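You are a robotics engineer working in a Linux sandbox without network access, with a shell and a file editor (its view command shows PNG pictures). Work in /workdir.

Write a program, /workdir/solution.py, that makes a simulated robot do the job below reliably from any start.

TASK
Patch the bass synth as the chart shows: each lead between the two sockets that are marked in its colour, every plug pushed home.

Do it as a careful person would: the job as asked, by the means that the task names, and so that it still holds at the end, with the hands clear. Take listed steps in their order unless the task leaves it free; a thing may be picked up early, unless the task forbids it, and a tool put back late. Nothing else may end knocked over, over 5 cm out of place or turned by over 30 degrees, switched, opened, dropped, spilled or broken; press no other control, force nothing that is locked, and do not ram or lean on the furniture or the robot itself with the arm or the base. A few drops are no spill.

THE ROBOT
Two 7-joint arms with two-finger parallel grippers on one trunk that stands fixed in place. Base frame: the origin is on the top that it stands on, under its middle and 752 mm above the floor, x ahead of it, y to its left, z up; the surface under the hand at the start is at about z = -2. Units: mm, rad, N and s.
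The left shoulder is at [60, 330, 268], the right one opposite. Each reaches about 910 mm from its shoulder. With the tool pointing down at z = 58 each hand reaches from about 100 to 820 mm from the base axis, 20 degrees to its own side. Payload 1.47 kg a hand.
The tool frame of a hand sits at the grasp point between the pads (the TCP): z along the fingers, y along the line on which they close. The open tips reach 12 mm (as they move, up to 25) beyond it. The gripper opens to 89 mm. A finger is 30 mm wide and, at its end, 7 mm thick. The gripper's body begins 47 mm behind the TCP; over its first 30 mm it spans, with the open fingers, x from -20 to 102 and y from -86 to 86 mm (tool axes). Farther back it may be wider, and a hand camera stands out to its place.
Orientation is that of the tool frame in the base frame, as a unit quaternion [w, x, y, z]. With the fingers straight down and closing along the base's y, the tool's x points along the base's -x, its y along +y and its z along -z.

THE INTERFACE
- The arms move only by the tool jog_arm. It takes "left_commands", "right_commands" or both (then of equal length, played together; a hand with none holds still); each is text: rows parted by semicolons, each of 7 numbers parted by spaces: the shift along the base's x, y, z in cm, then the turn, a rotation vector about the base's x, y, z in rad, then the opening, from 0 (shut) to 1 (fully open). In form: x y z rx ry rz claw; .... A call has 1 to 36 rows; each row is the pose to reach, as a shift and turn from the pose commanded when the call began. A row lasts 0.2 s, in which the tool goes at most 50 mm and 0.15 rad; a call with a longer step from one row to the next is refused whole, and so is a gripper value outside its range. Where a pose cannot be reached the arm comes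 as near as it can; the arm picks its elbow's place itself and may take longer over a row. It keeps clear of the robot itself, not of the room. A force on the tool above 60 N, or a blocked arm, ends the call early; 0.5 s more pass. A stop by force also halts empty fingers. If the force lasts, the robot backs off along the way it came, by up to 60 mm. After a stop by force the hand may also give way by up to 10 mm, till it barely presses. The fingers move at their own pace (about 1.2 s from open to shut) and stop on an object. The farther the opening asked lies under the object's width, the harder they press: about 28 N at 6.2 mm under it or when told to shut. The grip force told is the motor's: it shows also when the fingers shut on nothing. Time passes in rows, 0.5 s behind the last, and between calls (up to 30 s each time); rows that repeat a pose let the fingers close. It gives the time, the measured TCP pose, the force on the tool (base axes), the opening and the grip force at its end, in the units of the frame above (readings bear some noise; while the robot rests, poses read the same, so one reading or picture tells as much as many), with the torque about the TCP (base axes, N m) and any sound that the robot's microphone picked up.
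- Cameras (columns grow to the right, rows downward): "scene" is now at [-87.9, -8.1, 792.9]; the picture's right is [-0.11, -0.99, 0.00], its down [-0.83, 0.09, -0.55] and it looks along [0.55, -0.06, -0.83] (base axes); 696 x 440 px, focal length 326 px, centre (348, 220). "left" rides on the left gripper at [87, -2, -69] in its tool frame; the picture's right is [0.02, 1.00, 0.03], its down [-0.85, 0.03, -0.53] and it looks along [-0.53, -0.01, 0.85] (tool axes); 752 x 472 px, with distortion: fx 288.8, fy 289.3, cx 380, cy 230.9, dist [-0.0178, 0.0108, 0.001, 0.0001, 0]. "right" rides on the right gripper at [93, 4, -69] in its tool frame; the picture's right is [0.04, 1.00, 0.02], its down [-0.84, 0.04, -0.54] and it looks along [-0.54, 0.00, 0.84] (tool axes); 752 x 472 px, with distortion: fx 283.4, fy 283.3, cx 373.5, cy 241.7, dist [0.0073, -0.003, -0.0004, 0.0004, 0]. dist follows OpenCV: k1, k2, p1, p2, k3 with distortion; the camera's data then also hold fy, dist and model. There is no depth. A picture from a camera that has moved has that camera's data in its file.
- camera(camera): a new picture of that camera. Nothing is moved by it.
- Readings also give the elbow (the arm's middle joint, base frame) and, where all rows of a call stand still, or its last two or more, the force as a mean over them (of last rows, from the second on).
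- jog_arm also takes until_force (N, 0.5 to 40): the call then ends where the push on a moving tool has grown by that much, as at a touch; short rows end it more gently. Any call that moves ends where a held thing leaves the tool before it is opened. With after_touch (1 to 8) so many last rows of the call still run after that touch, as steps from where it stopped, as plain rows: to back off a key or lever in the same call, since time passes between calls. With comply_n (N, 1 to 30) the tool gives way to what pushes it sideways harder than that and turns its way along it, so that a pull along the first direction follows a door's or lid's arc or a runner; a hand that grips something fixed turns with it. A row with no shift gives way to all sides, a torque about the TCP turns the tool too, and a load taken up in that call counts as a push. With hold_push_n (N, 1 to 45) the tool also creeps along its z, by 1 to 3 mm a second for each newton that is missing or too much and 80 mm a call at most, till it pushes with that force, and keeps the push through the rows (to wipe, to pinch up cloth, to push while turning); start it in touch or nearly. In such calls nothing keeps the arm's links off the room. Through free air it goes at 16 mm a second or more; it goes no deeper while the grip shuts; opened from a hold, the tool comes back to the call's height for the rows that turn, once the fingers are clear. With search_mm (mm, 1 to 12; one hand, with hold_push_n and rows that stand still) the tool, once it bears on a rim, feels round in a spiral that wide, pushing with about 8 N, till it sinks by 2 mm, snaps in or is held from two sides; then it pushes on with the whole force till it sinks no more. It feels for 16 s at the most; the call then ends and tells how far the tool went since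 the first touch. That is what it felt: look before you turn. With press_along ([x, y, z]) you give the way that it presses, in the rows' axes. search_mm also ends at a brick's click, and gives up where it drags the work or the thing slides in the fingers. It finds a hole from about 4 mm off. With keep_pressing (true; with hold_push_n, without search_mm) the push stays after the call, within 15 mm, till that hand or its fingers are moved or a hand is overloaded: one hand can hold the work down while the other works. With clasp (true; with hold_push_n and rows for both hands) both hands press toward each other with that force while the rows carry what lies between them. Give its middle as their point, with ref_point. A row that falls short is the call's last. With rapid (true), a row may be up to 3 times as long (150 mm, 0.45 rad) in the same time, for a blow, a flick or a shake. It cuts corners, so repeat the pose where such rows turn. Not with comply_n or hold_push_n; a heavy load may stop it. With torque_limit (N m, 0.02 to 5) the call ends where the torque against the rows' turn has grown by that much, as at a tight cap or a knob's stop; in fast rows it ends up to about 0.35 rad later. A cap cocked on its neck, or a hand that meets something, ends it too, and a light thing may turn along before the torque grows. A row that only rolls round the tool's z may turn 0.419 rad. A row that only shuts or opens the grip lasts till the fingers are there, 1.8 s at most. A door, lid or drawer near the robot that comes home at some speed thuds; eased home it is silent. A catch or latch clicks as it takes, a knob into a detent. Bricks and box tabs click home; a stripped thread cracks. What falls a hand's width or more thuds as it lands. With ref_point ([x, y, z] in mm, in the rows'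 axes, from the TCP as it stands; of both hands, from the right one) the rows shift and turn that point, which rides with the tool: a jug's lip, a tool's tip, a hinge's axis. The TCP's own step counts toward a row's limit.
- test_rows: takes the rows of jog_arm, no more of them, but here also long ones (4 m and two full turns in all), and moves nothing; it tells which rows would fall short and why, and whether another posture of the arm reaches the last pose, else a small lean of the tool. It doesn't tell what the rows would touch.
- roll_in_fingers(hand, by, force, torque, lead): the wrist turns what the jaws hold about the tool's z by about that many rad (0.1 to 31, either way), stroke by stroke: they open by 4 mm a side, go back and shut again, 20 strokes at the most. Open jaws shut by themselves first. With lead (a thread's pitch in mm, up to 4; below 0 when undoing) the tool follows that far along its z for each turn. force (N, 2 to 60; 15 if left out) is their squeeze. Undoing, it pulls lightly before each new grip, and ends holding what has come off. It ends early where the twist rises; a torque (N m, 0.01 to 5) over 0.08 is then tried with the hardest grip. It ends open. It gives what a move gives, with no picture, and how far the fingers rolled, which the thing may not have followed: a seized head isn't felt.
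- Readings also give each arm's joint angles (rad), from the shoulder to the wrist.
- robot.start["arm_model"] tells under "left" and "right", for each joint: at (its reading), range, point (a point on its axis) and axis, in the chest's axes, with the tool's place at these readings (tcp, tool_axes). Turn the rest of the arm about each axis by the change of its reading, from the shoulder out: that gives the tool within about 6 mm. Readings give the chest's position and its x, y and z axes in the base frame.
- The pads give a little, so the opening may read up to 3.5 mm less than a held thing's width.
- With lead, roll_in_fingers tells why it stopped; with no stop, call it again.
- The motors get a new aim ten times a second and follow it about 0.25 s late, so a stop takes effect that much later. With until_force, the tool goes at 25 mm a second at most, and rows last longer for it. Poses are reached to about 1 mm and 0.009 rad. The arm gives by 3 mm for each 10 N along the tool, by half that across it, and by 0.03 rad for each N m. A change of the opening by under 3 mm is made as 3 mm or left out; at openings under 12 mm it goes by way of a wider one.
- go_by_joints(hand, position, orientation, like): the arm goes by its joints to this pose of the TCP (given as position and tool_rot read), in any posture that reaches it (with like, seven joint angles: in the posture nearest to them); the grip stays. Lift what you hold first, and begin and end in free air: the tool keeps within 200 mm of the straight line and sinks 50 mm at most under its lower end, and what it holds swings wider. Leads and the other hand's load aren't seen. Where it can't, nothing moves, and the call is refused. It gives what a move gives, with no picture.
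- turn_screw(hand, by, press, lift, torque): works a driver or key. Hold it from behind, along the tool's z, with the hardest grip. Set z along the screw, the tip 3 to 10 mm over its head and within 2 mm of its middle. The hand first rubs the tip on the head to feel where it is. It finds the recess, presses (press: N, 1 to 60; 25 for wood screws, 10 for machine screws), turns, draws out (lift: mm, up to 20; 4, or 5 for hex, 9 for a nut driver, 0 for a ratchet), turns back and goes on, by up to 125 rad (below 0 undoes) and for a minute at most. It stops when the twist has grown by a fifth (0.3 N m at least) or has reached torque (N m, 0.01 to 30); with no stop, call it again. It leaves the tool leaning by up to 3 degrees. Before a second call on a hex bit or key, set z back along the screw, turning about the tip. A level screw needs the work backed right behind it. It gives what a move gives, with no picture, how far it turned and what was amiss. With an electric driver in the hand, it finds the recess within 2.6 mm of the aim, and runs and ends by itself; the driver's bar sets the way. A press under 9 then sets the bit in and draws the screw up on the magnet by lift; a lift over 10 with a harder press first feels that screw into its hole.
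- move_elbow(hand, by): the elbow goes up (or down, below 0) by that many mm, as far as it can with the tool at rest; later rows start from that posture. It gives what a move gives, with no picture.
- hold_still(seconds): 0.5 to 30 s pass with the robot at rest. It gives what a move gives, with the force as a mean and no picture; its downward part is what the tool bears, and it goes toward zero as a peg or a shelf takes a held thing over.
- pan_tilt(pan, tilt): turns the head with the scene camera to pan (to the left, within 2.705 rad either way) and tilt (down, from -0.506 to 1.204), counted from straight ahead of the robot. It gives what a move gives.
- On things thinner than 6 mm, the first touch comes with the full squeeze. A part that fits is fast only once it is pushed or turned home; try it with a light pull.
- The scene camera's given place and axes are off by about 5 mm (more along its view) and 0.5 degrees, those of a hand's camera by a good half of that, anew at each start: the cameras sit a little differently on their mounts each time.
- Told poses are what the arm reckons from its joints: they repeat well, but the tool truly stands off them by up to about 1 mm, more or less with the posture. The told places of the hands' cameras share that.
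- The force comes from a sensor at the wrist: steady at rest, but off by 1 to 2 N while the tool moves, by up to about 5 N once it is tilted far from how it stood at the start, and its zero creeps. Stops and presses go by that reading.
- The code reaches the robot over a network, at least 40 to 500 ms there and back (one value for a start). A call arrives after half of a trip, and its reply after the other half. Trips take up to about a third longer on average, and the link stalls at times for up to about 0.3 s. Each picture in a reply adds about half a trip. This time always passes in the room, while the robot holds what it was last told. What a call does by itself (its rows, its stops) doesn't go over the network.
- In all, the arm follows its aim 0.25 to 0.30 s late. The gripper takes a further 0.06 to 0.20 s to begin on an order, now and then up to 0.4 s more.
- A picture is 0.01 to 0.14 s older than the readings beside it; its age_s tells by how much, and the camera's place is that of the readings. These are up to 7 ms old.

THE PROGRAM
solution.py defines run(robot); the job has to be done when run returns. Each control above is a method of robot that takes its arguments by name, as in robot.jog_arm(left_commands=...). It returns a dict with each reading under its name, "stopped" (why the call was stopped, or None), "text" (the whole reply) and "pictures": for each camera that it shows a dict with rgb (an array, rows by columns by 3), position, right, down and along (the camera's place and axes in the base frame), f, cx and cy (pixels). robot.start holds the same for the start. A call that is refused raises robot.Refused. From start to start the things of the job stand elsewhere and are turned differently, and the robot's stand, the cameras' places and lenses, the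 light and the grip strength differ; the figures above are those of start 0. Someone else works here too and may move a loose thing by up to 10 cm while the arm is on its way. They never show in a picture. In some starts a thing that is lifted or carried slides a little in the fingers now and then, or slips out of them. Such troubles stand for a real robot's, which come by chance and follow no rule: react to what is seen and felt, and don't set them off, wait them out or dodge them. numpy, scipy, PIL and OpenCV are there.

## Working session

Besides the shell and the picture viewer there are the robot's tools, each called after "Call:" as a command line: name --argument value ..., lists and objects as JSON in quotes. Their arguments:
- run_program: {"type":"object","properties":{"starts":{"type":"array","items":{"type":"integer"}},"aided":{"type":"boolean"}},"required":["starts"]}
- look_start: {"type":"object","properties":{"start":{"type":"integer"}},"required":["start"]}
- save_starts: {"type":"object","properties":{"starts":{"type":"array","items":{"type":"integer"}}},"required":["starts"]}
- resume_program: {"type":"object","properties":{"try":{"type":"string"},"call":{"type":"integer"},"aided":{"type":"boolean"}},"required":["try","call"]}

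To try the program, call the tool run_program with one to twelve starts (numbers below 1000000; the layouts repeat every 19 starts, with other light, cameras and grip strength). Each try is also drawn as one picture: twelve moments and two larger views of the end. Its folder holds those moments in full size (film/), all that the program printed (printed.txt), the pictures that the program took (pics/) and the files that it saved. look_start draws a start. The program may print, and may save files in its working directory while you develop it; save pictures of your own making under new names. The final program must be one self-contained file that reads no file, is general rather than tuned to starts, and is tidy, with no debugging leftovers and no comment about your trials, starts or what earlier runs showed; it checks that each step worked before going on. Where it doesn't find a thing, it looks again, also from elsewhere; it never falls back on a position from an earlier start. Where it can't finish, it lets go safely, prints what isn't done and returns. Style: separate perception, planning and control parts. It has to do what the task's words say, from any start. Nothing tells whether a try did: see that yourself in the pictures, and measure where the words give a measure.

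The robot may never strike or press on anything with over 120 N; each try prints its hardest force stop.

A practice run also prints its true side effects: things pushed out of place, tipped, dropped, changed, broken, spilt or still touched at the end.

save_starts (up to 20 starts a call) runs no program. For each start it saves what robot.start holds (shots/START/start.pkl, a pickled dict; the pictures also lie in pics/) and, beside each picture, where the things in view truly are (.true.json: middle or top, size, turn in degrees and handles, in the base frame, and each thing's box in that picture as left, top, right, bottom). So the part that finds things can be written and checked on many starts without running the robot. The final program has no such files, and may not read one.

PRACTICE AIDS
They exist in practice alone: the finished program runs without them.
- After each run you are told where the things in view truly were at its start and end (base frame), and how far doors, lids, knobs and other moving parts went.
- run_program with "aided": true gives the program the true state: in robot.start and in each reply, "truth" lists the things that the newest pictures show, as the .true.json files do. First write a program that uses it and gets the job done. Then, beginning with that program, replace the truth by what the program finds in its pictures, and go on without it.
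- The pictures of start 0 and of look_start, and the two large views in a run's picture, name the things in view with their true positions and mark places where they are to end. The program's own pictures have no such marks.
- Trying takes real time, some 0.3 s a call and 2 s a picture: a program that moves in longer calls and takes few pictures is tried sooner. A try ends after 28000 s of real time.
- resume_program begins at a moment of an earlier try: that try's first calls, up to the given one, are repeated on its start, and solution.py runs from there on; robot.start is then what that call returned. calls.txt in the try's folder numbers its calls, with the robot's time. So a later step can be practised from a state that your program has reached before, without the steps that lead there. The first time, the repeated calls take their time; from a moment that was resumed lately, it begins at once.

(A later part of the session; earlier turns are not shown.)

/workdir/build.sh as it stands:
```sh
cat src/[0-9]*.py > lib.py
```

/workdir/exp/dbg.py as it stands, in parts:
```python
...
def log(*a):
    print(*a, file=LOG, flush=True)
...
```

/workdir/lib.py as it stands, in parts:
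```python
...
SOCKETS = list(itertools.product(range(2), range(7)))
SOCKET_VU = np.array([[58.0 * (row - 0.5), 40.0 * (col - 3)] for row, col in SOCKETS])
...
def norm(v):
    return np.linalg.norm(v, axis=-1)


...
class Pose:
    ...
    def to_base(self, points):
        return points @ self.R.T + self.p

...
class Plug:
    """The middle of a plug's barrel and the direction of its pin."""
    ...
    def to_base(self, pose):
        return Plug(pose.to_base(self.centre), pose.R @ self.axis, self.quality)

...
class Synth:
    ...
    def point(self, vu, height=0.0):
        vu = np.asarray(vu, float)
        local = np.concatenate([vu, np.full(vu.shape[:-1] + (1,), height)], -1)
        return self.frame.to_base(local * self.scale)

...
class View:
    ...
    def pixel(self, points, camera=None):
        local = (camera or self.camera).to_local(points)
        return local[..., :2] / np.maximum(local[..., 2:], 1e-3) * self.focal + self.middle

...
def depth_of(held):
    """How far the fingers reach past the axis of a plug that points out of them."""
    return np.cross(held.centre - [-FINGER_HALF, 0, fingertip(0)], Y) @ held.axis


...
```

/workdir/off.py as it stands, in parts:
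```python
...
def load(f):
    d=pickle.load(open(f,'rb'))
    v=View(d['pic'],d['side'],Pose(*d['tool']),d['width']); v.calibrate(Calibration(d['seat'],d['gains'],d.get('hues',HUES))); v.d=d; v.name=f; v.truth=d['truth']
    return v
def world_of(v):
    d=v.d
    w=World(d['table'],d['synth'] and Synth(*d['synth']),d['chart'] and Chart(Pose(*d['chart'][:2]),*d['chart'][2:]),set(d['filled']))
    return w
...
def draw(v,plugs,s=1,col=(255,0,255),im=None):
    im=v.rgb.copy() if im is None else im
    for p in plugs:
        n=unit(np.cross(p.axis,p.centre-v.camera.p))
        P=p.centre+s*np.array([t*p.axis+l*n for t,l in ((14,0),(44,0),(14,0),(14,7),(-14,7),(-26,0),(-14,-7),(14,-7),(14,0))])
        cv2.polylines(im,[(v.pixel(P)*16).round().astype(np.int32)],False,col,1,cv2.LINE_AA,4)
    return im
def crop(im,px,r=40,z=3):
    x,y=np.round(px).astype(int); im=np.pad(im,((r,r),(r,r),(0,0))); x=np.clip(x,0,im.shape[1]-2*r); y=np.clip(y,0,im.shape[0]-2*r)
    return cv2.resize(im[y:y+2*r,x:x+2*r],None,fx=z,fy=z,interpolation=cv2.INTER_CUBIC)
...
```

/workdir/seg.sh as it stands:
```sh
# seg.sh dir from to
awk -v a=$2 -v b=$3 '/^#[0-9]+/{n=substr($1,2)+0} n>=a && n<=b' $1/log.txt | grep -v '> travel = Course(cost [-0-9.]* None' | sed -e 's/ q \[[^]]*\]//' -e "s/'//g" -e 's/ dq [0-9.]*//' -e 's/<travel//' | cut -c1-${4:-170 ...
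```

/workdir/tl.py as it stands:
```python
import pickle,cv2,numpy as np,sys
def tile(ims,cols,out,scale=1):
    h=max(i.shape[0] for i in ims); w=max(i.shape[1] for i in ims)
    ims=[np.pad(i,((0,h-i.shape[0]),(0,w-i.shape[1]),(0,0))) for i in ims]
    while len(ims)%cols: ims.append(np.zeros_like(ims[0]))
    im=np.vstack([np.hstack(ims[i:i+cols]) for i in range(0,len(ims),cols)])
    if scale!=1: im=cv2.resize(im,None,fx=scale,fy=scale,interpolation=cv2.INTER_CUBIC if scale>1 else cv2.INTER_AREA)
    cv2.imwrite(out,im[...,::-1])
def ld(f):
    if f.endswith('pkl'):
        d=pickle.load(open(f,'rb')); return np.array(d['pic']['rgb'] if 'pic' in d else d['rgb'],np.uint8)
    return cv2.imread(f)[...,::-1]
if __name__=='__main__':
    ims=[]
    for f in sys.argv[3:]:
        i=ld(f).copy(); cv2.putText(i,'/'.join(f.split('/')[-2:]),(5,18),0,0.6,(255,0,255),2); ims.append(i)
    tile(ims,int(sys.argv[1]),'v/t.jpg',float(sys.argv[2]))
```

```bash
cd /workdir && sh seg.sh runs/015_start8 48 61 150 | grep -v pic; sh seg.sh runs/015_start2 53 64 150| grep -v pic;  sh seg.sh runs/015_start7 144 154 150| grep -v pic; ls runs/015_start8 | grep 'v00[56]'; ls runs/015_start2 | grep 'v00[56]'; ls runs/015_start7 | grep 'v01[45]'; ls runs/015_start8/film
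```

```text
#48 114.0 l hand_over [428.7, 76.9, 286.5] F [-0.5, -0.3, 0.7] w 88.9   
   > hanging [512.2 105.3 207.4] = Plug([522.7  99.9 200.9] [-0.1, -0.01, -0.99] q0.82)
#50 116.2 l catch<hand_over [472.9, 107.9, 217.3] F [-0.9, -0.3, 0.3] w 50.0   
#51 118.5 l catch<hand_over [510.6, 102.2, 216.0] F [-0.9, -0.4, 0.4] w 50.0   
   > shifted [-3.5 -0.1] q0.95
#53 120.6 l catch<hand_over [517.6, 101.3, 215.6] F [-0.6, 0.0, 0.8] w 50.0   
   > shifted [-4.  -0.2] q0.88
#55 122.9 l catch<hand_over [527.7, 99.9, 215.2] F [-1.2, -0.4, 0.2] w 50.0   
   > shifted [-0.8 -0.2] q0.99
#57 125.2 l grip<close_on<catch [527.7, 99.9, 215.3] F [-1.1, -0.4, 0.2] w 13.3   
#58 132.3 r glide<plug_in [533.9, -71.2, 310.1] F [-0.2, 0.3, -0.2] w 13.3   
#59 140.4 l glide<stand [510.7, 127.7, 206.7] F [-0.3, -5.5, 1.0] w 13.3   
#60 145.2 l glide<stand [504.6, 116.9, 220.9] F [1.1, -8.4, 2.4] w 13.3   
   > travel = Course(cost 1.2 117.81 z [ 0.3 -0.5 -0.8])
   > shifted [-0.1  0.3] q0.74
   > locate = [Synth([490.6 147.7  58.9] -8.3) 0.95]
#53 100.9 l grip<close_on<catch [596.1, 6.7, 197.3] F [0.5, -0.1, -0.3] w 13.3   
#54 104.9 r glide [617.1, -60.3, 446.2] F [-0.2, 0.0, -0.6] w 12.9   
#55 108.7 r glide<plug_in [626.7, -151.1, 286.5] F [-0.3, 0.1, -0.2] w 12.9   
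#56 111.0 l glide<stand [590.8, 22.7, 217.1] F [0.7, -0.4, -0.7] w 13.3   
   > travel = Course(cost 0.0 183.92 z [ 0.5  0.  -0.8])
   > shifted [ 0.1 -0.3] q0.94
   > locate = [Synth([578.4  58.2  54.2] 4.0) 0.96]
#58 115.8 l stand<plug_in [590.7, 21.2, 118.2] F [0.5, 0.1, -0.5] w 13.3  {until_force: 4} 
#60 118.7 l stand<plug_in [591.5, 21.4, 103.1] F [0.7, 0.5, -0.3] w 13.3  {until_force: 3} 
#61 121.6 l stand<plug_in [591.6, 21.1, 92.0] F [1.1, 0.2, -0.3] w 13.3  {hold_push_n: 10, search_mm: 5} [the left tool went since the first touch: [-
#62 122.8 l grip<let_go<stand [591.6, 21.1, 92.0] F [0.7, -0.4, -0.1] w 21.3   
#63 125.4 l back_out<plug_in [561.7, 18.6, 115.9] F [1.8, -1.3, -1.3] w 21.3  {until_force: 4} [stopped in row 2 (left hand): FORCE]
#64 126.8 l swing<park [593.8, 207.6, 213.0] F [5.3, 7.7, 7.7] w 21.3  [heard: thud, thud, stopped (right hand): the held thing left the tool; the com
#144 289.5 l grip<close_on<catch [521.9, -82.8, 240.9] F [-1.0, -0.2, -0.2] w 14.4   
#145 296.6 r glide<plug_in [545.7, -310.5, 334.5] F [-0.1, 3.4, 0.0] w 14.4   
#146 298.9 l glide<stand [501.0, -127.1, 225.4] F [-1.0, -0.1, -0.1] w 14.4   
   > travel = Course(cost 0.0 175.57 z [ 0.5 -0.  -0.8])
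   > shifted [ 0.5 -0. ] q0.96
   > locate = [Synth([ 548.3 -130.8   63.3] -4.3) 0.94]
#148 303.7 l stand<plug_in [501.5, -127.5, 130.5] F [-0.9, -0.1, -0.2] w 14.4  {until_force: 4} 
#150 306.6 l stand<plug_in [502.3, -127.7, 118.4] F [-0.8, 0.0, -0.3] w 14.4  {until_force: 3} [stopped in row 11 (left hand): FORCE]
#151 310.3 l stand<plug_in [502.0, -128.1, 103.6] F [-0.1, 0.1, 1.1] w 14.4  {hold_push_n: 10, search_mm: 5} [the left tool went since the first touch
#152 311.4 l grip<let_go<stand [501.9, -128.2, 103.5] F [-0.8, -0.4, -0.1] w 22.0   
#153 312.8 l back_out<plug_in [493.2, -127.9, 106.3] F [0.2, -1.5, -1.6] w 22.4  {until_force: 4} [stopped in row 1 (left hand): FORCE]
#154 314.4 l swing<park [468.3, 46.3, 213.4] F [3.5, 0.7, 4.5] w 22.4  [stops so far: 1, the hardest at 74 N, stopped (right hand): the force on the t
v0052_catch.pkl
v0054_catch.pkl
v0056_catch.pkl
v0061_stand.pkl
v0063_rise.pkl
v0064_rise.pkl
v0052_catch.pkl
v0057_stand.pkl
v0059_stand.pkl
v0140_hand_over.pkl
v0143_catch.pkl
v0147_stand.pkl
v0149_stand.pkl
v0157_stand.pkl
v0158_rise.pkl
00_0s.png
01_50s.png
02_112s.png
03_157s.png
04_252s.png
05_426s.png
06_656s.png
07_853s.png
08_1053s.png
09_1232s.png
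10_1519s.png
11_1863s.png
```

```bash
cd /workdir && ls runs/015_start11 | grep 'v00[67].*rise' ; ls runs/015_start{2,5,7,11}/film | tr '\n' ' '; python3 tl.py 2 1 runs/015_start8/v006[34]_rise.pkl runs/015_start8/film/03_157s.png runs/015_start8/v0056_catch.pkl runs/015_start2/v0059_stand.pkl runs/015_start7/v0149_stand.pkl
```

```text
v0067_rise.pkl
v0068_rise.pkl
v0075_rise.pkl
v0076_rise.pkl
runs/015_start11/film: 00_0s.png 01_61s.png 02_110s.png 03_174s.png 04_287s.png 05_411s.png 06_646s.png 07_843s.png 08_1038s.png 09_1284s.png 10_1500s.png 11_1806s.png  runs/015_start2/film: 00_0s.png 01_59s.png 02_99s.png 03_159s.png 04_254s.png 05_406s.png 06_566s.png 07_780s.png 08_971s.png 09_1205s.png 10_1409s.png 11_1653s.png  runs/015_start5/film: 00_0s.png 01_49s.png 02_89s.png 03_129s.png 04_192s.png 05_275s.png 06_427s.png 07_594s.png 08_774s.png 09_910s.png 10_1064s.png 11_1246s.png  runs/015_start7/film: 00_0s.png 01_50s.png 02_105s.png 03_151s.png 04_219s.png 05_313s.png 06_493s.png 07_693s.png 08_861s.png 09_1014s.png 10_1273s.png 11_1433s.png 
```

View /workdir/v/t.jpg

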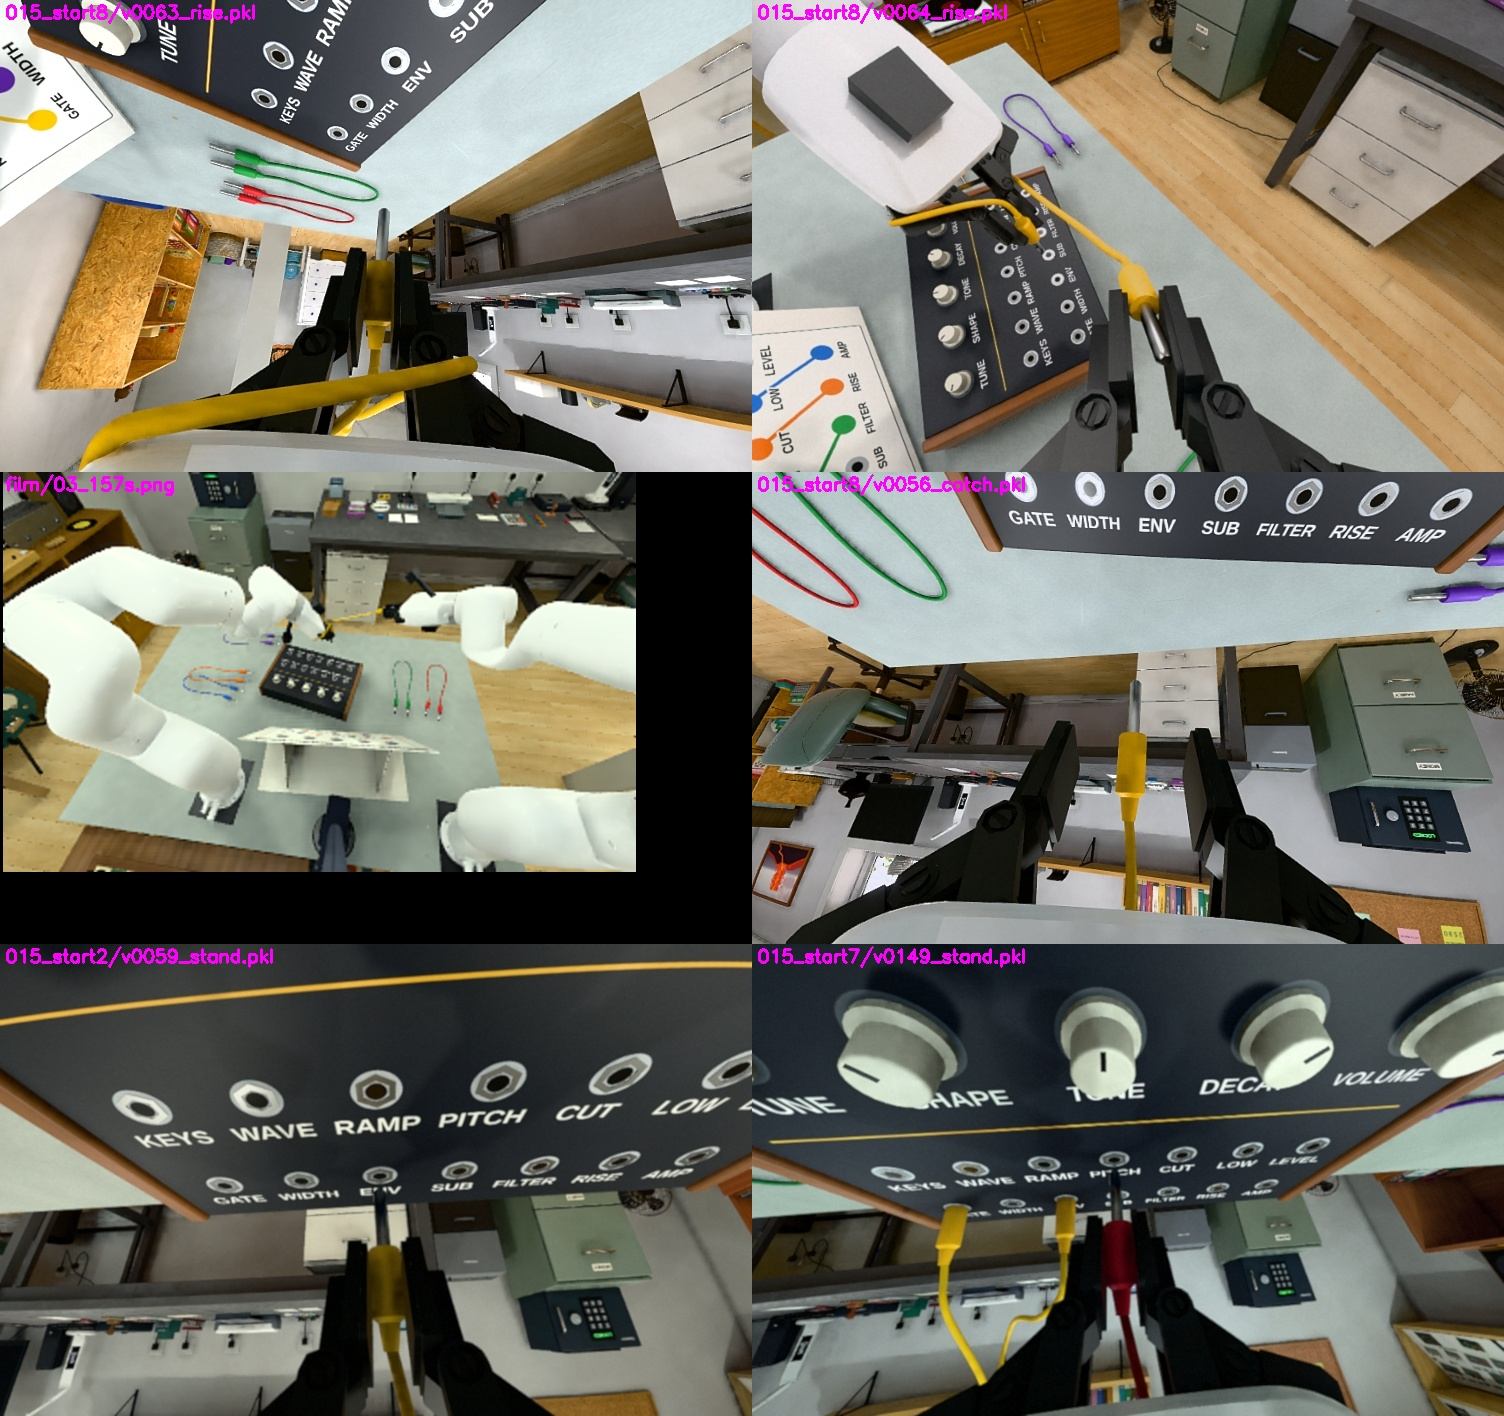

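```bash
cd /workdir && grep -h '> hanging' runs/015_start{0,2,5,7,8,11}/log.txt | cut -c14- | awk '{q=$NF; sub(/q/,"",q); sub(/\)/,"",q); if (q+0<0.85) print}' | head -30; ls runs/015_start5/v0{25,47}*hand_over.pkl runs/015_start11/v016*hand_over.pkl runs/015_start8/v04[01]*hand_over.pkl
```

```text
[ 555.8 -108.7  208.5] = Plug([ 514.9 -109.7  238.7] [-0.33, 0.02, -0.94] q0.43)
[501.  -25.8 208.5] = Plug([505.3 -37.3 213.9] [0.03, -0.01, -1.0] q0.84)
[577.7 150.2 202.3] = Plug([557.8 155.9 212.9] [0.44, -0.23, -0.87] q0.54)
[577.7 150.2 202.3] = Plug([558.8 155.9 212.3] [0.48, -0.23, -0.85] q0.55)
[577.7 150.2 202.3] = Plug([558.5 155.9 212.2] [0.49, -0.22, -0.84] q0.55)
[559.3 183.1 202.3] = Plug([535.7 169.8 195. ] [0.03, 0.09, -0.99] q0.74)
[489.9 -15.4 212.7] = Plug([489.9 -15.4 212.7] [0.0, 0.0, -1.0] q0.00)
[489.9 -15.4 212.7] = Plug([489.9 -15.4 212.7] [0.0, 0.0, -1.0] q0.00)
[489.9 -15.4 212.7] = Plug([489.9 -15.4 212.7] [0.0, 0.0, -1.0] q0.00)
[489.9 -15.4 212.7] = Plug([488.9 -14.4 212.7] [0.12, -0.21, -0.97] q0.00)
[489.9 -15.4 212.7] = Plug([465.3   0.1 244.1] [-0.0, -0.04, -1.0] q0.59)
[478.2 109.3 212.7] = Plug([478.2 109.3 212.7] [0.0, 0.0, -1.0] q0.00)
[478.2 109.3 212.7] = Plug([449.  106.  237.3] [0.14, 0.1, -0.98] q0.66)
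[478.2 109.3 212.7] = Plug([478.2 109.3 212.7] [0.0, 0.0, -1.0] q0.00)
[478.2 109.3 212.7] = Plug([392.9  69.8 268.4] [0.09, -0.1, -0.99] q0.35)
[478.2 109.3 212.7] = Plug([478.2 109.3 212.7] [0.0, 0.0, -1.0] q0.00)
[ 483.9 -105.3  212.7] = Plug([476.2 -62.  233.6] [-0.04, 0.11, -0.99] q0.80)
[ 483.9 -105.3  212.7] = Plug([562.1  -3.6 225. ] [0.18, 0.3, -0.94] q0.70)
[473.8  15.9 212.7] = Plug([445.3   0.4 246. ] [0.09, -0.09, -0.99] q0.61)
[472.   15.9 212.7] = Plug([472.   15.9 212.7] [0.0, 0.0, -1.0] q0.00)
[472.   15.9 212.7] = Plug([472.   15.9 212.7] [0.0, 0.0, -1.0] q0.00)
[512.2 105.3 207.4] = Plug([522.7  99.9 200.9] [-0.1, -0.01, -0.99] q0.82)
[512.5 106.  207.4] = Plug([577.1  41.7 172.9] [0.15, -0.35, -0.92] q0.29)
[512.5 106.  207.4] = Plug([501.2 138.  238.4] [-0.46, 0.45, -0.76] q0.53)
[456.1 114.2 207.4] = Plug([466.7 105.8 201.8] [-0.44, -0.5, -0.75] q0.17)
[453.8 105.  207.4] = Plug([448.7 118.  219. ] [0.2, -0.63, -0.75] q0.62)
[470.8 179.  207.4] = Plug([480.4 124.9 184.3] [0.36, 0.11, -0.93] q0.80)
[423.8   7.1 207.4] = Plug([423.8   7.1 207.4] [0.0, 0.0, -1.0] q0.00)
[423.8   7.1 207.4] = Plug([530.2  -4.8 146.7] [-0.2, 0.34, -0.92] q0.45)
[423.8   7.1 207.4] = Plug([426.8   3.1 206.4] [-0.15, 0.06, -0.99] q0.00)
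runs/015_start11/v0160_hand_over.pkl
runs/015_start11/v0162_hand_over.pkl
runs/015_start5/v0250_hand_over.pkl
runs/015_start5/v0252_hand_over.pkl
runs/015_start5/v0475_hand_over.pkl
runs/015_start5/v0477_hand_over.pkl
runs/015_start8/v0408_hand_over.pkl
runs/015_start8/v0410_hand_over.pkl
```

```bash
cd /workdir && python3 tl.py 2 1 runs/015_start0/v00{48,50}_hand_over.pkl runs/015_start5/v025[02]_hand_over.pkl runs/015_start5/v047[57]_hand_over.pkl runs/015_start11/v016[02]_hand_over.pkl
```

```text
(no output)
```

View /workdir/v/t.jpg

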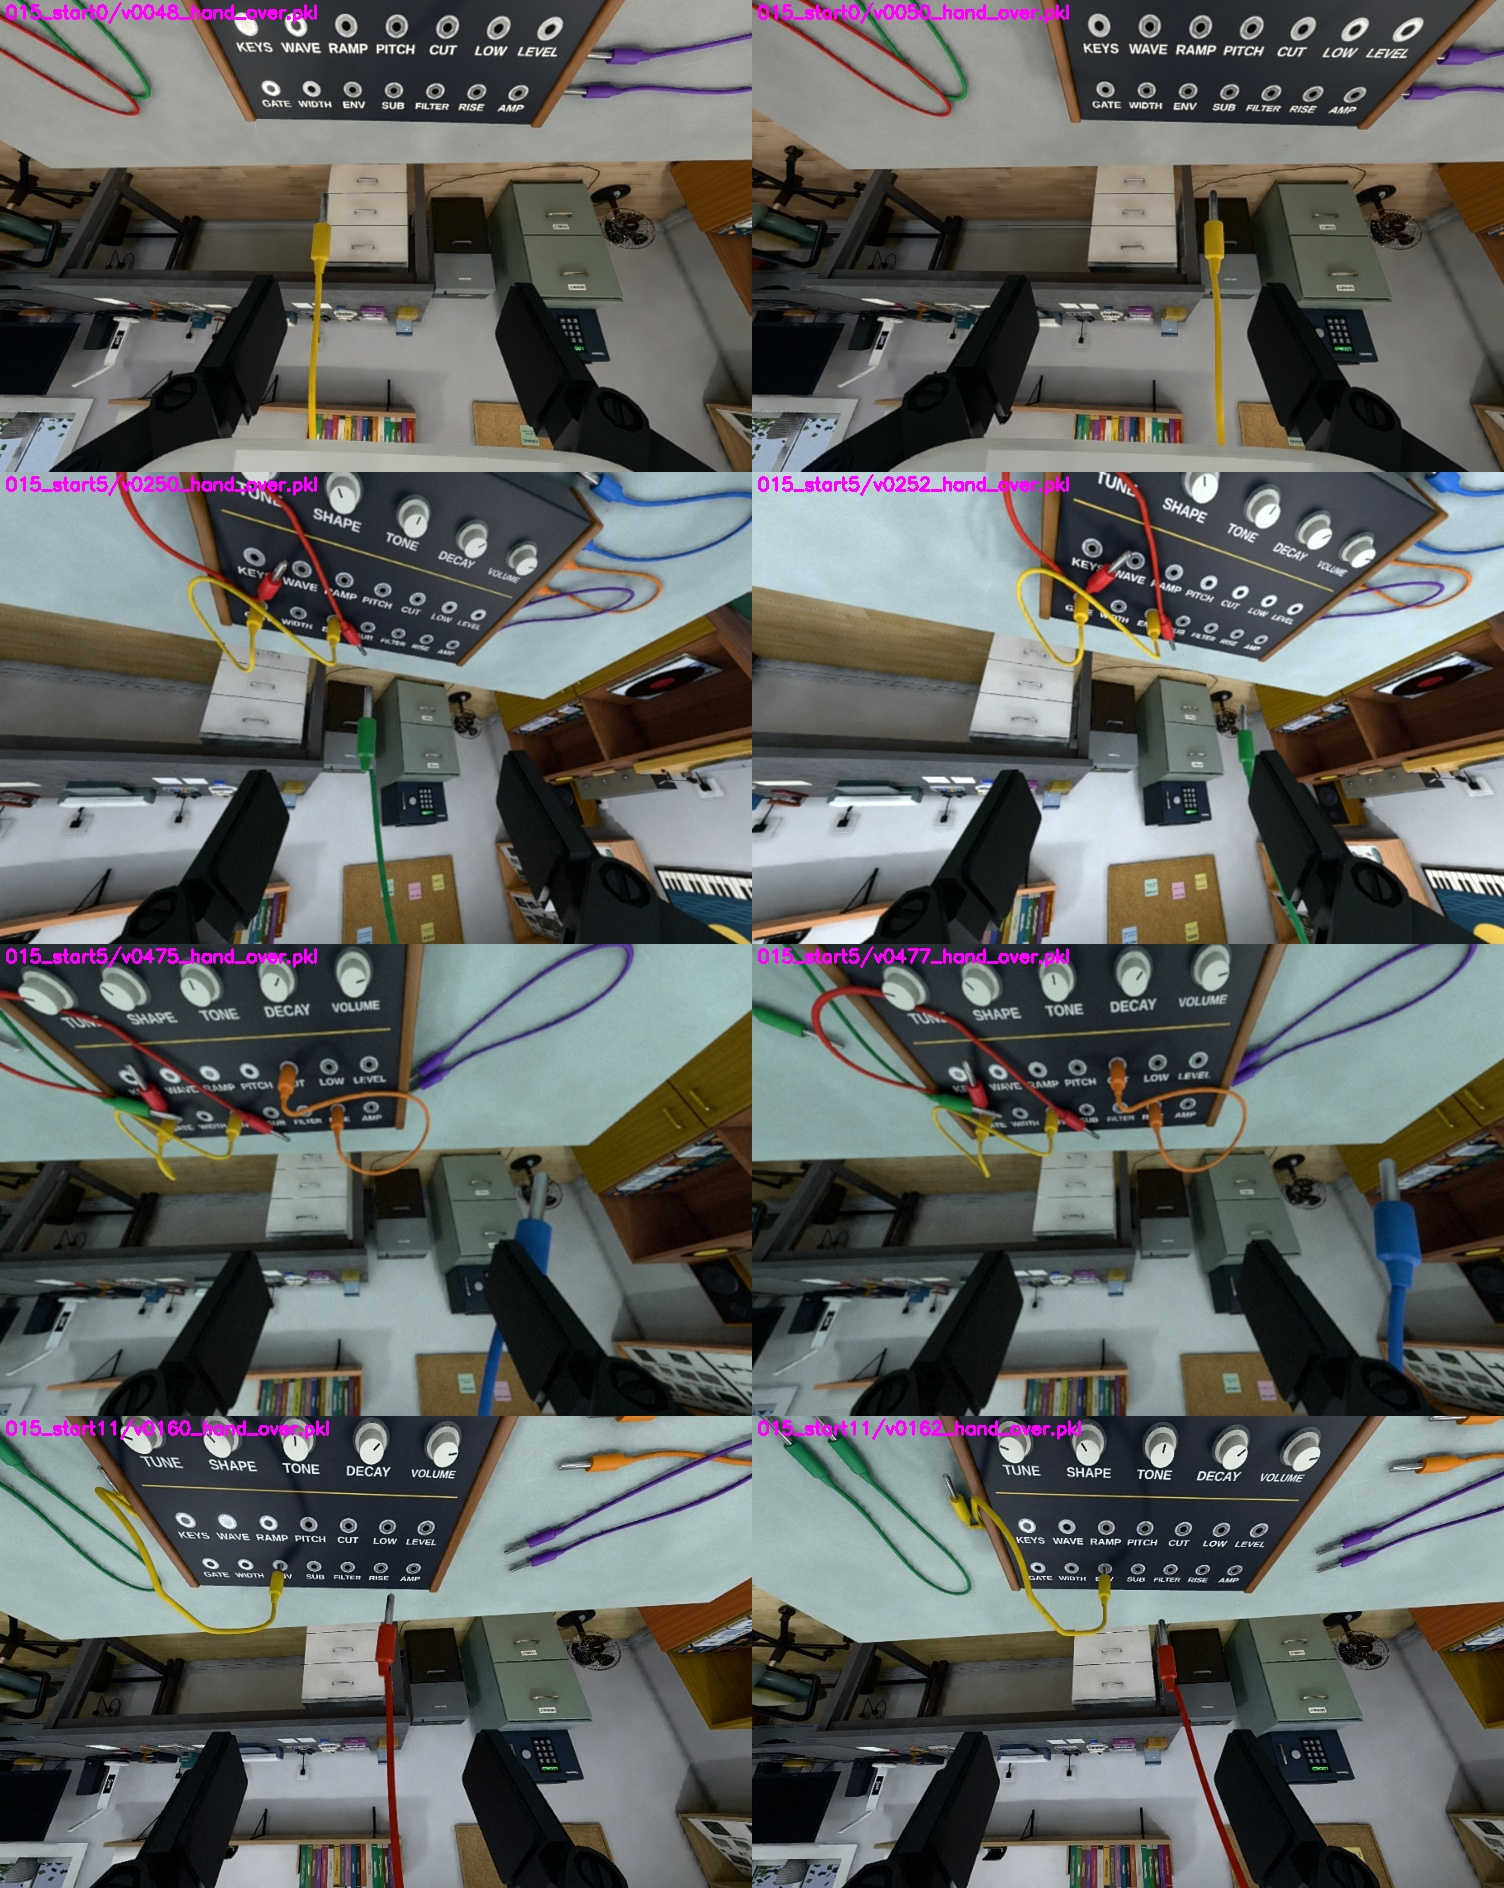

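```bash
cd /workdir && sh seg.sh runs/015_start2 274 286 200 | grep -v 'travel ='; sh seg.sh runs/015_start2 522 533 200| grep -v 'travel ='; sh seg.sh runs/015_start11 174 185 200| grep -v 'travel =';
```

```text
#274 576.2 l catch<hand_over [550.8, 88.4, 197.8] F [0.6, -0.9, -0.3] w 50.0   
#275 578.4 l catch<hand_over [589.5, 98.4, 197.9] F [0.9, -0.3, -0.3] w 50.0   
   pic v0276_catch 578.4
   > shifted [0.1 0.1] q1.00
#277 580.2 l grip<close_on<catch [589.5, 98.5, 197.9] F [0.8, -0.4, -0.4] w 13.3   
#278 584.1 r glide [611.8, 40.7, 441.3] F [-0.4, -0.1, -0.4] w 12.9   
#279 588.1 r glide<plug_in [626.5, -61.3, 288.8] F [-0.2, 0.1, -0.5] w 12.9   
#280 590.4 l glide<stand [585.0, 113.1, 216.3] F [1.0, -0.8, -0.6] w 13.3   
   pic v0281_stand 590.4
   > shifted [-0.3  0.1] q0.91
   > locate = [Synth([601.7 165.5  54.2] 32.8) 0.95]
#282 595.2 l stand<plug_in [587.3, 112.1, 118.3] F [0.5, -0.8, -0.5] w 13.3  {until_force: 4} 
   pic v0283_stand 595.2
#284 597.8 l stand<plug_in [588.0, 111.7, 109.6] F [0.8, -0.7, 0.0] w 13.3  {until_force: 3} [stopped in row 9 (left hand): FORCE]
#285 615.0 l stand<plug_in [592.6, 107.8, 103.6] F [2.4, 2.8, 6.9] w 12.9  {hold_push_n: 10, search_mm: 5} [the left tool went since the first touch: [4.4, -3.9, -6.1]]
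#286 615.9 l stand<plug_in [584.3, 109.8, 124.8] F [0.8, -1.1, -0.5] w 12.9   
   !! next_step the green plug did not find its hole
   pic v0287_rise 615.9
   pic v0288_rise 615.9
#522 1066.3 r catch<hand_over [480.1, 194.0, 205.6] F [-0.2, -0.2, 0.2] w 50.0   [stops so far: 1, the hardest at 60 N]
#523 1068.5 r catch<hand_over [519.5, 201.5, 205.9] F [-0.3, -0.2, 0.2] w 50.0   [stops so far: 1, the hardest at 60 N]
   pic v0524_catch 1068.5
   > shifted [0.5 0. ] q1.00
#525 1070.3 r grip<close_on<catch [519.5, 201.4, 206.2] F [-0.1, -0.2, 0.3] w 13.3   [stops so far: 1, the hardest at 60 N]
#526 1077.4 l glide<plug_in [562.1, 382.5, 301.1] F [1.1, -0.8, 0.4] w 12.9   [stops so far: 1, the hardest at 60 N]
#527 1079.7 r glide<stand [524.2, 213.1, 217.0] F [-0.4, -0.1, -0.1] w 13.3   [stops so far: 1, the hardest at 60 N]
   pic v0528_stand 1079.7
   > shifted [0.6 0.2] q0.95
   > locate = [Synth([599.4 165.4  54.2] 33.1) 0.83]
#529 1084.5 r stand<plug_in [520.5, 210.4, 119.7] F [0.0, 0.1, 0.1] w 13.3  {until_force: 4} [stops so far: 1, the hardest at 60 N]
   pic v0530_stand 1084.5
#531 1087.1 r stand<plug_in [520.3, 210.7, 110.4] F [0.2, 0.2, 1.1] w 13.3  {until_force: 3} [stops so far: 1, the hardest at 60 N, stopped in row 10 (right hand): FORCE]
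#532 1104.3 r stand<plug_in [524.5, 216.0, 103.8] F [-1.1, 2.1, 4.9] w 12.9  {hold_push_n: 10, search_mm: 5} [the right tool went since the first touch: [3.4, 4.8, -6.5], stops so far: 1, the hardest 
#533 1105.3 r stand<plug_in [522.7, 207.8, 126.4] F [0.3, 0.1, 0.7] w 12.9   [stops so far: 1, the hardest at 60 N]
   !! next_step the blue plug did not find its hole
   pic v0534_rise 1105.3
   pic v0535_rise 1105.3
#174 417.9 l hand_over [364.0, -187.8, 278.0] F [-0.1, 0.5, 1.7] w 88.6   
   pic v0175_hand_over 417.9
   > hanging [ 447.5 -162.5  198.7] = Plug([ 456.2 -136.8  182.3] [-0.11, 0.04, -0.99] q0.97)
#176 420.1 l catch<hand_over [404.9, -128.0, 198.0] F [-0.1, 0.6, 1.3] w 50.4   
#177 422.8 l catch<hand_over [445.0, -135.6, 198.0] F [0.0, 0.4, 1.0] w 50.4   
   pic v0178_catch 422.8
   > shifted [-5.7  2.5] q0.81
#179 425.2 l catch<hand_over [457.8, -138.9, 197.5] F [-0.3, 0.4, 1.4] w 50.4   
   pic v0180_catch 425.2
   > shifted [-2.3  1.9] q0.97
#181 427.6 l catch<hand_over [466.2, -142.6, 196.4] F [-0.1, 0.3, 1.4] w 50.4   
   pic v0182_catch 427.6
   > shifted [-0.8  1.9] q1.00
#183 430.2 l grip<close_on<catch [466.2, -142.5, 196.3] F [0.0, 0.4, 1.3] w 13.3   
#184 437.5 r glide<plug_in [471.2, -330.5, 299.8] F [0.2, 0.5, -0.4] w 13.3   
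#185 440.1 l glide<stand [428.8, -158.9, 210.6] F [0.2, 0.3, 1.7] w 13.3   
   pic v0186_stand 440.1
   > shifted [ 0.3 -0.3] q0.90
   > locate = [Synth([ 474.3 -166.3   50.5] -10.0) 0.93]
```

```bash
cd /workdir && cat > t7.py <<'E'
from off import *
import re
ims=[]
for d in sorted(glob.glob('runs/015_*')):
    L=open(d+'/log.txt').read().split('\n')
    for i,l in enumerate(L):
        if 'search_mm' in l:
            ok='did not find' not in L[i+2]
            f=re.search(r'pic (\S+)',L[i-2]).group(1)
            q=float(re.findall(r'[\d.]+',L[i-4])[-1]) if 'locate' in L[i-4] else -1
            if q<0.5: continue
            v=load(f'{d}/{f}.pkl'); w=world_of(v); s=w.scale
            held=Plug(*v.d['held']); p=held.to_base(v.tool); tip=p.centre+44*s*p.axis
            S=w.synth.point(SOCKET_VU); k=norm(S-tip).argmin()
            went=re.search(r'touch: (\[.*?\])',l)
            print(d[-7:],f,ok,v.side,SOCKETS[k],'lean %.0f depth %.1f'%(np.degrees(np.arctan2(held.axis[2],held.axis[0])),depth_of(held)),held.centre,went and went.group(1),'FORCE' in L[i-1],q)
            if not ok:
                im=draw(v,[p],s); cv2.circle(im,tuple((v.pixel(S[k])*16).round().astype(int)),24,(255,0,0),-1,cv2.LINE_AA,4)
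                c=crop(im,v.pixel(p.centre+15*p.axis),75,2); cv2.putText(c,d[-7:]+f[:5],(3,14),0,0.5,(255,255,0),1); ims.append(c)
tile(ims,5,'v/t.jpg')
E
python3 t7.py
```

```text
_start0 v0072_stand True left (1, 2) lean 58 depth 12.4 [-3.7  0.2 19.2] [-0.7, 0.2, -5.6] False 0.97
_start0 v0081_stand True right (1, 0) lean 60 depth 5.6 [-9.6  0.3 22.7] [-0.4, -0.1, -7.0] False 0.95
_start0 v0159_stand True left (0, 3) lean 58 depth 8.8 [-5.8  0.5 22.5] [-0.4, 0.4, -6.8] True 0.95
_start0 v0168_stand True right (0, 0) lean 60 depth 4.1 [-10.4   0.2  24.2] [-0.6, 0.5, -6.9] True 0.94
_start0 v0245_stand True left (0, 2) lean 58 depth 9.7 [-5.3  0.9 21.7] [-0.3, 0.2, -17.0] True 0.95
_start0 v0747_stand True right (0, 1) lean 58 depth 13.8 [-3.8  0.3 16.5] [-0.7, -1.4, -15.4] True 0.68
start11 v0109_stand True left (1, 2) lean 58 depth 17.9 [ 2.3  0.1 18.4] [0.3, 0.6, -13.3] True 0.94
start11 v0188_stand False left (0, 3) lean 52 depth 9.7 [-6.3  0.3 19.9] [-4.4, 0.7, -11.8] True 0.93
start11 v0201_stand True left (0, 3) lean 52 depth 8.9 [-7.  -0.  20.3] [-1.8, 1.0, -16.3] True 0.93
start11 v0211_stand False right (0, 0) lean 60 depth 5.3 [-9.5 -0.6 23.4] [-0.8, -0.9, -8.4] True 0.88
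start11 v0222_stand True right (0, 0) lean 60 depth 4.8 [-10.1  -0.1  23.5] [-0.4, -0.1, -2.1] True 0.89
start11 v0297_stand False left (0, 2) lean 58 depth 12.4 [-4.  -0.1 18.8] [4.8, 1.8, -8.0] True 0.92
start11 v0310_stand False left (0, 2) lean 58 depth 11.8 [-4.3  0.2 19.3] [5.4, 2.6, -7.3] True 0.92
start11 v0323_stand False left (0, 2) lean 58 depth 11.7 [-4.4  0.3 19.3] [6.0, 2.3, -7.5] True 0.93
start11 v0368_stand True left (0, 2) lean 58 depth 10.8 [-5.   0.2 20. ] [-1.2, 0.1, -7.9] False 0.93
start11 v0429_stand True right (0, 4) lean 58 depth 11.1 [-3.8 -0.2 21.4] [-0.7, 0.6, -6.8] True 0.88
start11 v0438_stand True left (1, 5) lean 60 depth 4.7 [-10.5  -0.2  22.9] [0.1, 0.5, -7.0] False 0.93
start11 v0516_stand True right (0, 5) lean 58 depth 11.4 [-4.1 -0.4 20.6] [-0.3, -1.3, -7.1] True 0.88
start11 v0525_stand False left (1, 6) lean 60 depth 3.2 [-11.6   0.4  24.1] [-3.8, 1.8, -9.5] True 0.87
start11 v0536_stand True left (1, 6) lean 60 depth -19.3 [-30.4   0.6  36.5] [3.0, -1.0, -4.9] False 0.86
start11 v0668_stand False right (0, 1) lean 55 depth 12.8 [-3.1 -0.4 19.2] [4.4, -0.3, -8.3] True 0.87
start11 v0681_stand False right (0, 1) lean 55 depth 13.1 [-2.9 -0.  18.8] [3.9, -1.6, -8.3] True 0.86
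start11 v0694_stand False right (0, 1) lean 55 depth 12.9 [-3.2  0.1 18.8] [6.7, -2.2, -6.3] True 0.86
start11 v0740_stand False right (0, 1) lean 55 depth 10.0 [-5.6 -0.3 20.4] [-3.3, -4.7, -0.8] True 0.86
_start2 v0059_stand True left (1, 2) lean 58 depth 8.5 [-6.4  0.2 22.1] [-0.2, -0.2, -6.9] False 0.96
_start2 v0160_stand True left (0, 3) lean 58 depth 9.0 [-5.5  0.2 22.8] [0.2, 0.1, -6.8] True 0.96
_start2 v0283_stand False left (0, 2) lean 58 depth 12.0 [-4.  -0.1 19.4] [4.4, -3.9, -6.1] True 0.95
_start2 v0296_stand True left (0, 2) lean 58 depth 0.6 [-14.2   0.2  24.6] [-3.6, -0.6, -8.3] True 0.95
_start2 v0306_stand True right (1, 4) lean 60 depth 6.3 [-8.7 -0.  22.9] [-0.1, 0.1, -6.9] False 0.93
_start2 v0438_stand True right (0, 4) lean 55 depth 11.2 [-4.7  0.1 19.6] [-0.2, -0.3, -7.3] True 0.86
_start2 v0448_stand True left (1, 5) lean 60 depth 5.2 [-9.7  0.1 23.4] [-2.6, -1.7, -3.9] False 0.86
_start2 v0530_stand False right (0, 5) lean 58 depth 10.6 [-4.6 -0.2 21.2] [3.4, 4.8, -6.5] True 0.83
_start2 v0543_stand True right (0, 5) lean 58 depth -2.5 [-15.9   0.3  27.7] [-1.6, 5.0, -20.9] False 0.82
_start2 v0553_stand True left (1, 6) lean 60 depth 4.3 [-10.6   0.6  23.5] [0.2, -0.2, -6.4] False 0.87
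_start5 v0065_stand True left (1, 2) lean 52 depth 12.0 [-4.7  0.3 18.1] [-1.2, 1.7, -6.4] False 0.96
_start5 v0075_stand True right (1, 0) lean 60 depth 4.4 [-10.4   0.2  23.7] [-0.2, -0.2, -5.2] True 0.96
_start5 v0156_stand True left (0, 3) lean 58 depth 12.0 [-3.4  0.1 20.3] [0.9, 0.1, -8.2] False 0.93
_start5 v0171_stand True right (0, 0) lean 56 depth 5.9 [-9.  -0.  22.7] [-4.6, -1.6, -26.3] True 0.96
_start5 v0399_stand True right (0, 4) lean 58 depth 9.3 [-5.4 -0.2 22.4] [0.3, 0.4, -5.6] False 0.9
_start5 v0408_stand True left (1, 5) lean 60 depth 4.5 [-10.2   0.1  23.7] [0.0, 0.7, -6.1] True 0.9
_start5 v0577_stand True right (0, 1) lean 58 depth 24.7 [ 6.2 -0.1 11.7] [2.3, 0.7, -20.8] True 0.9
_start5 v0586_stand True left (1, 1) lean 56 depth 3.3 [-11.   -0.2  24.6] [0.5, 0.1, -6.6] True 0.86
_start7 v0061_stand True left (1, 2) lean 58 depth 11.9 [-3.6 -0.1 20.3] [-0.2, -0.1, -6.6] True 0.96
_start7 v0071_stand True right (1, 0) lean 60 depth 5.3 [-9.5 -0.1 23.3] [0.1, 0.0, -5.8] True 0.95
_start7 v0149_stand True left (0, 3) lean 58 depth 8.5 [-7.7  0.1 20.2] [-0.4, -0.6, -6.3] True 0.94
_start7 v0340_stand True left (0, 4) lean 58 depth 11.2 [-3.9  0.2 21.2] [0.1, 0.3, -6.8] True 0.95
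_start7 v0455_stand False right (0, 5) lean 52 depth 8.7 [-6.9 -0.5 20.7] [6.3, -3.0, -8.7] True 0.93
_start7 v0468_stand False right (0, 5) lean 52 depth 8.1 [-7.5 -0.1 20.9] [7.0, -3.3, -8.5] True 0.93
_start7 v0481_stand False right (0, 5) lean 52 depth 8.3 [-7.7 -0.2 20.5] [7.2, -3.0, -8.2] True 0.93
_start7 v0562_stand True right (0, 1) lean 58 depth 11.5 [-4.1 -0.5 20.3] [-0.2, -0.3, -5.9] True 0.87
_start7 v0571_stand False left (1, 1) lean 60 depth -0.5 [-14.4   0.8  26.6] [6.5, 2.9, -6.2] True 0.89
_start7 v0582_stand True left (1, 1) lean 60 depth -11.5 [-23.6   0.7  32.6] [0.9, 0.3, -7.7] False 0.9
_start8 v0157_stand True left (0, 3) lean 58 depth 10.9 [-4.8 -0.3 20.2] [-0.7, 1.1, -0.1] True 0.91
_start8 v0166_stand True right (0, 0) lean 60 depth 4.7 [-9.5 -0.4 24.7] [-0.1, 0.7, -9.0] True 0.9
_start8 v0432_stand False left (0, 2) lean 58 depth 11.2 [-4.5 -0.5 20.3] [3.1, 0.9, -11.5] True 0.87
_start8 v0483_stand True left (0, 2) lean 55 depth 12.0 [ 2.3 -0.4 28.2] [0.4, -0.5, -18.1] True 0.89
_start8 v0492_stand True right (1, 4) lean 60 depth 2.5 [-12.   -0.2  24.8] [1.6, 1.2, -11.7] True 0.89
_start8 v0619_stand False right (0, 4) lean 58 depth 22.1 [ 3.5 -1.  12.4] [-6.3, 1.9, 0.0] True 0.81
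_start8 v0633_stand True right (0, 4) lean 58 depth 13.2 [-4.2 -0.3 16.7] [1.3, 0.6, -14.0] True 0.81
_start8 v0796_stand True right (0, 1) lean 58 depth 25.0 [ 4.  -0.   7.8] [0.6, -6.0, 0.0] False 0.79
_start8 v0807_stand True left (1, 1) lean 60 depth 4.4 [-10.1  -0.3  24.2] [0.3, -0.2, -5.0] False 0.85
```

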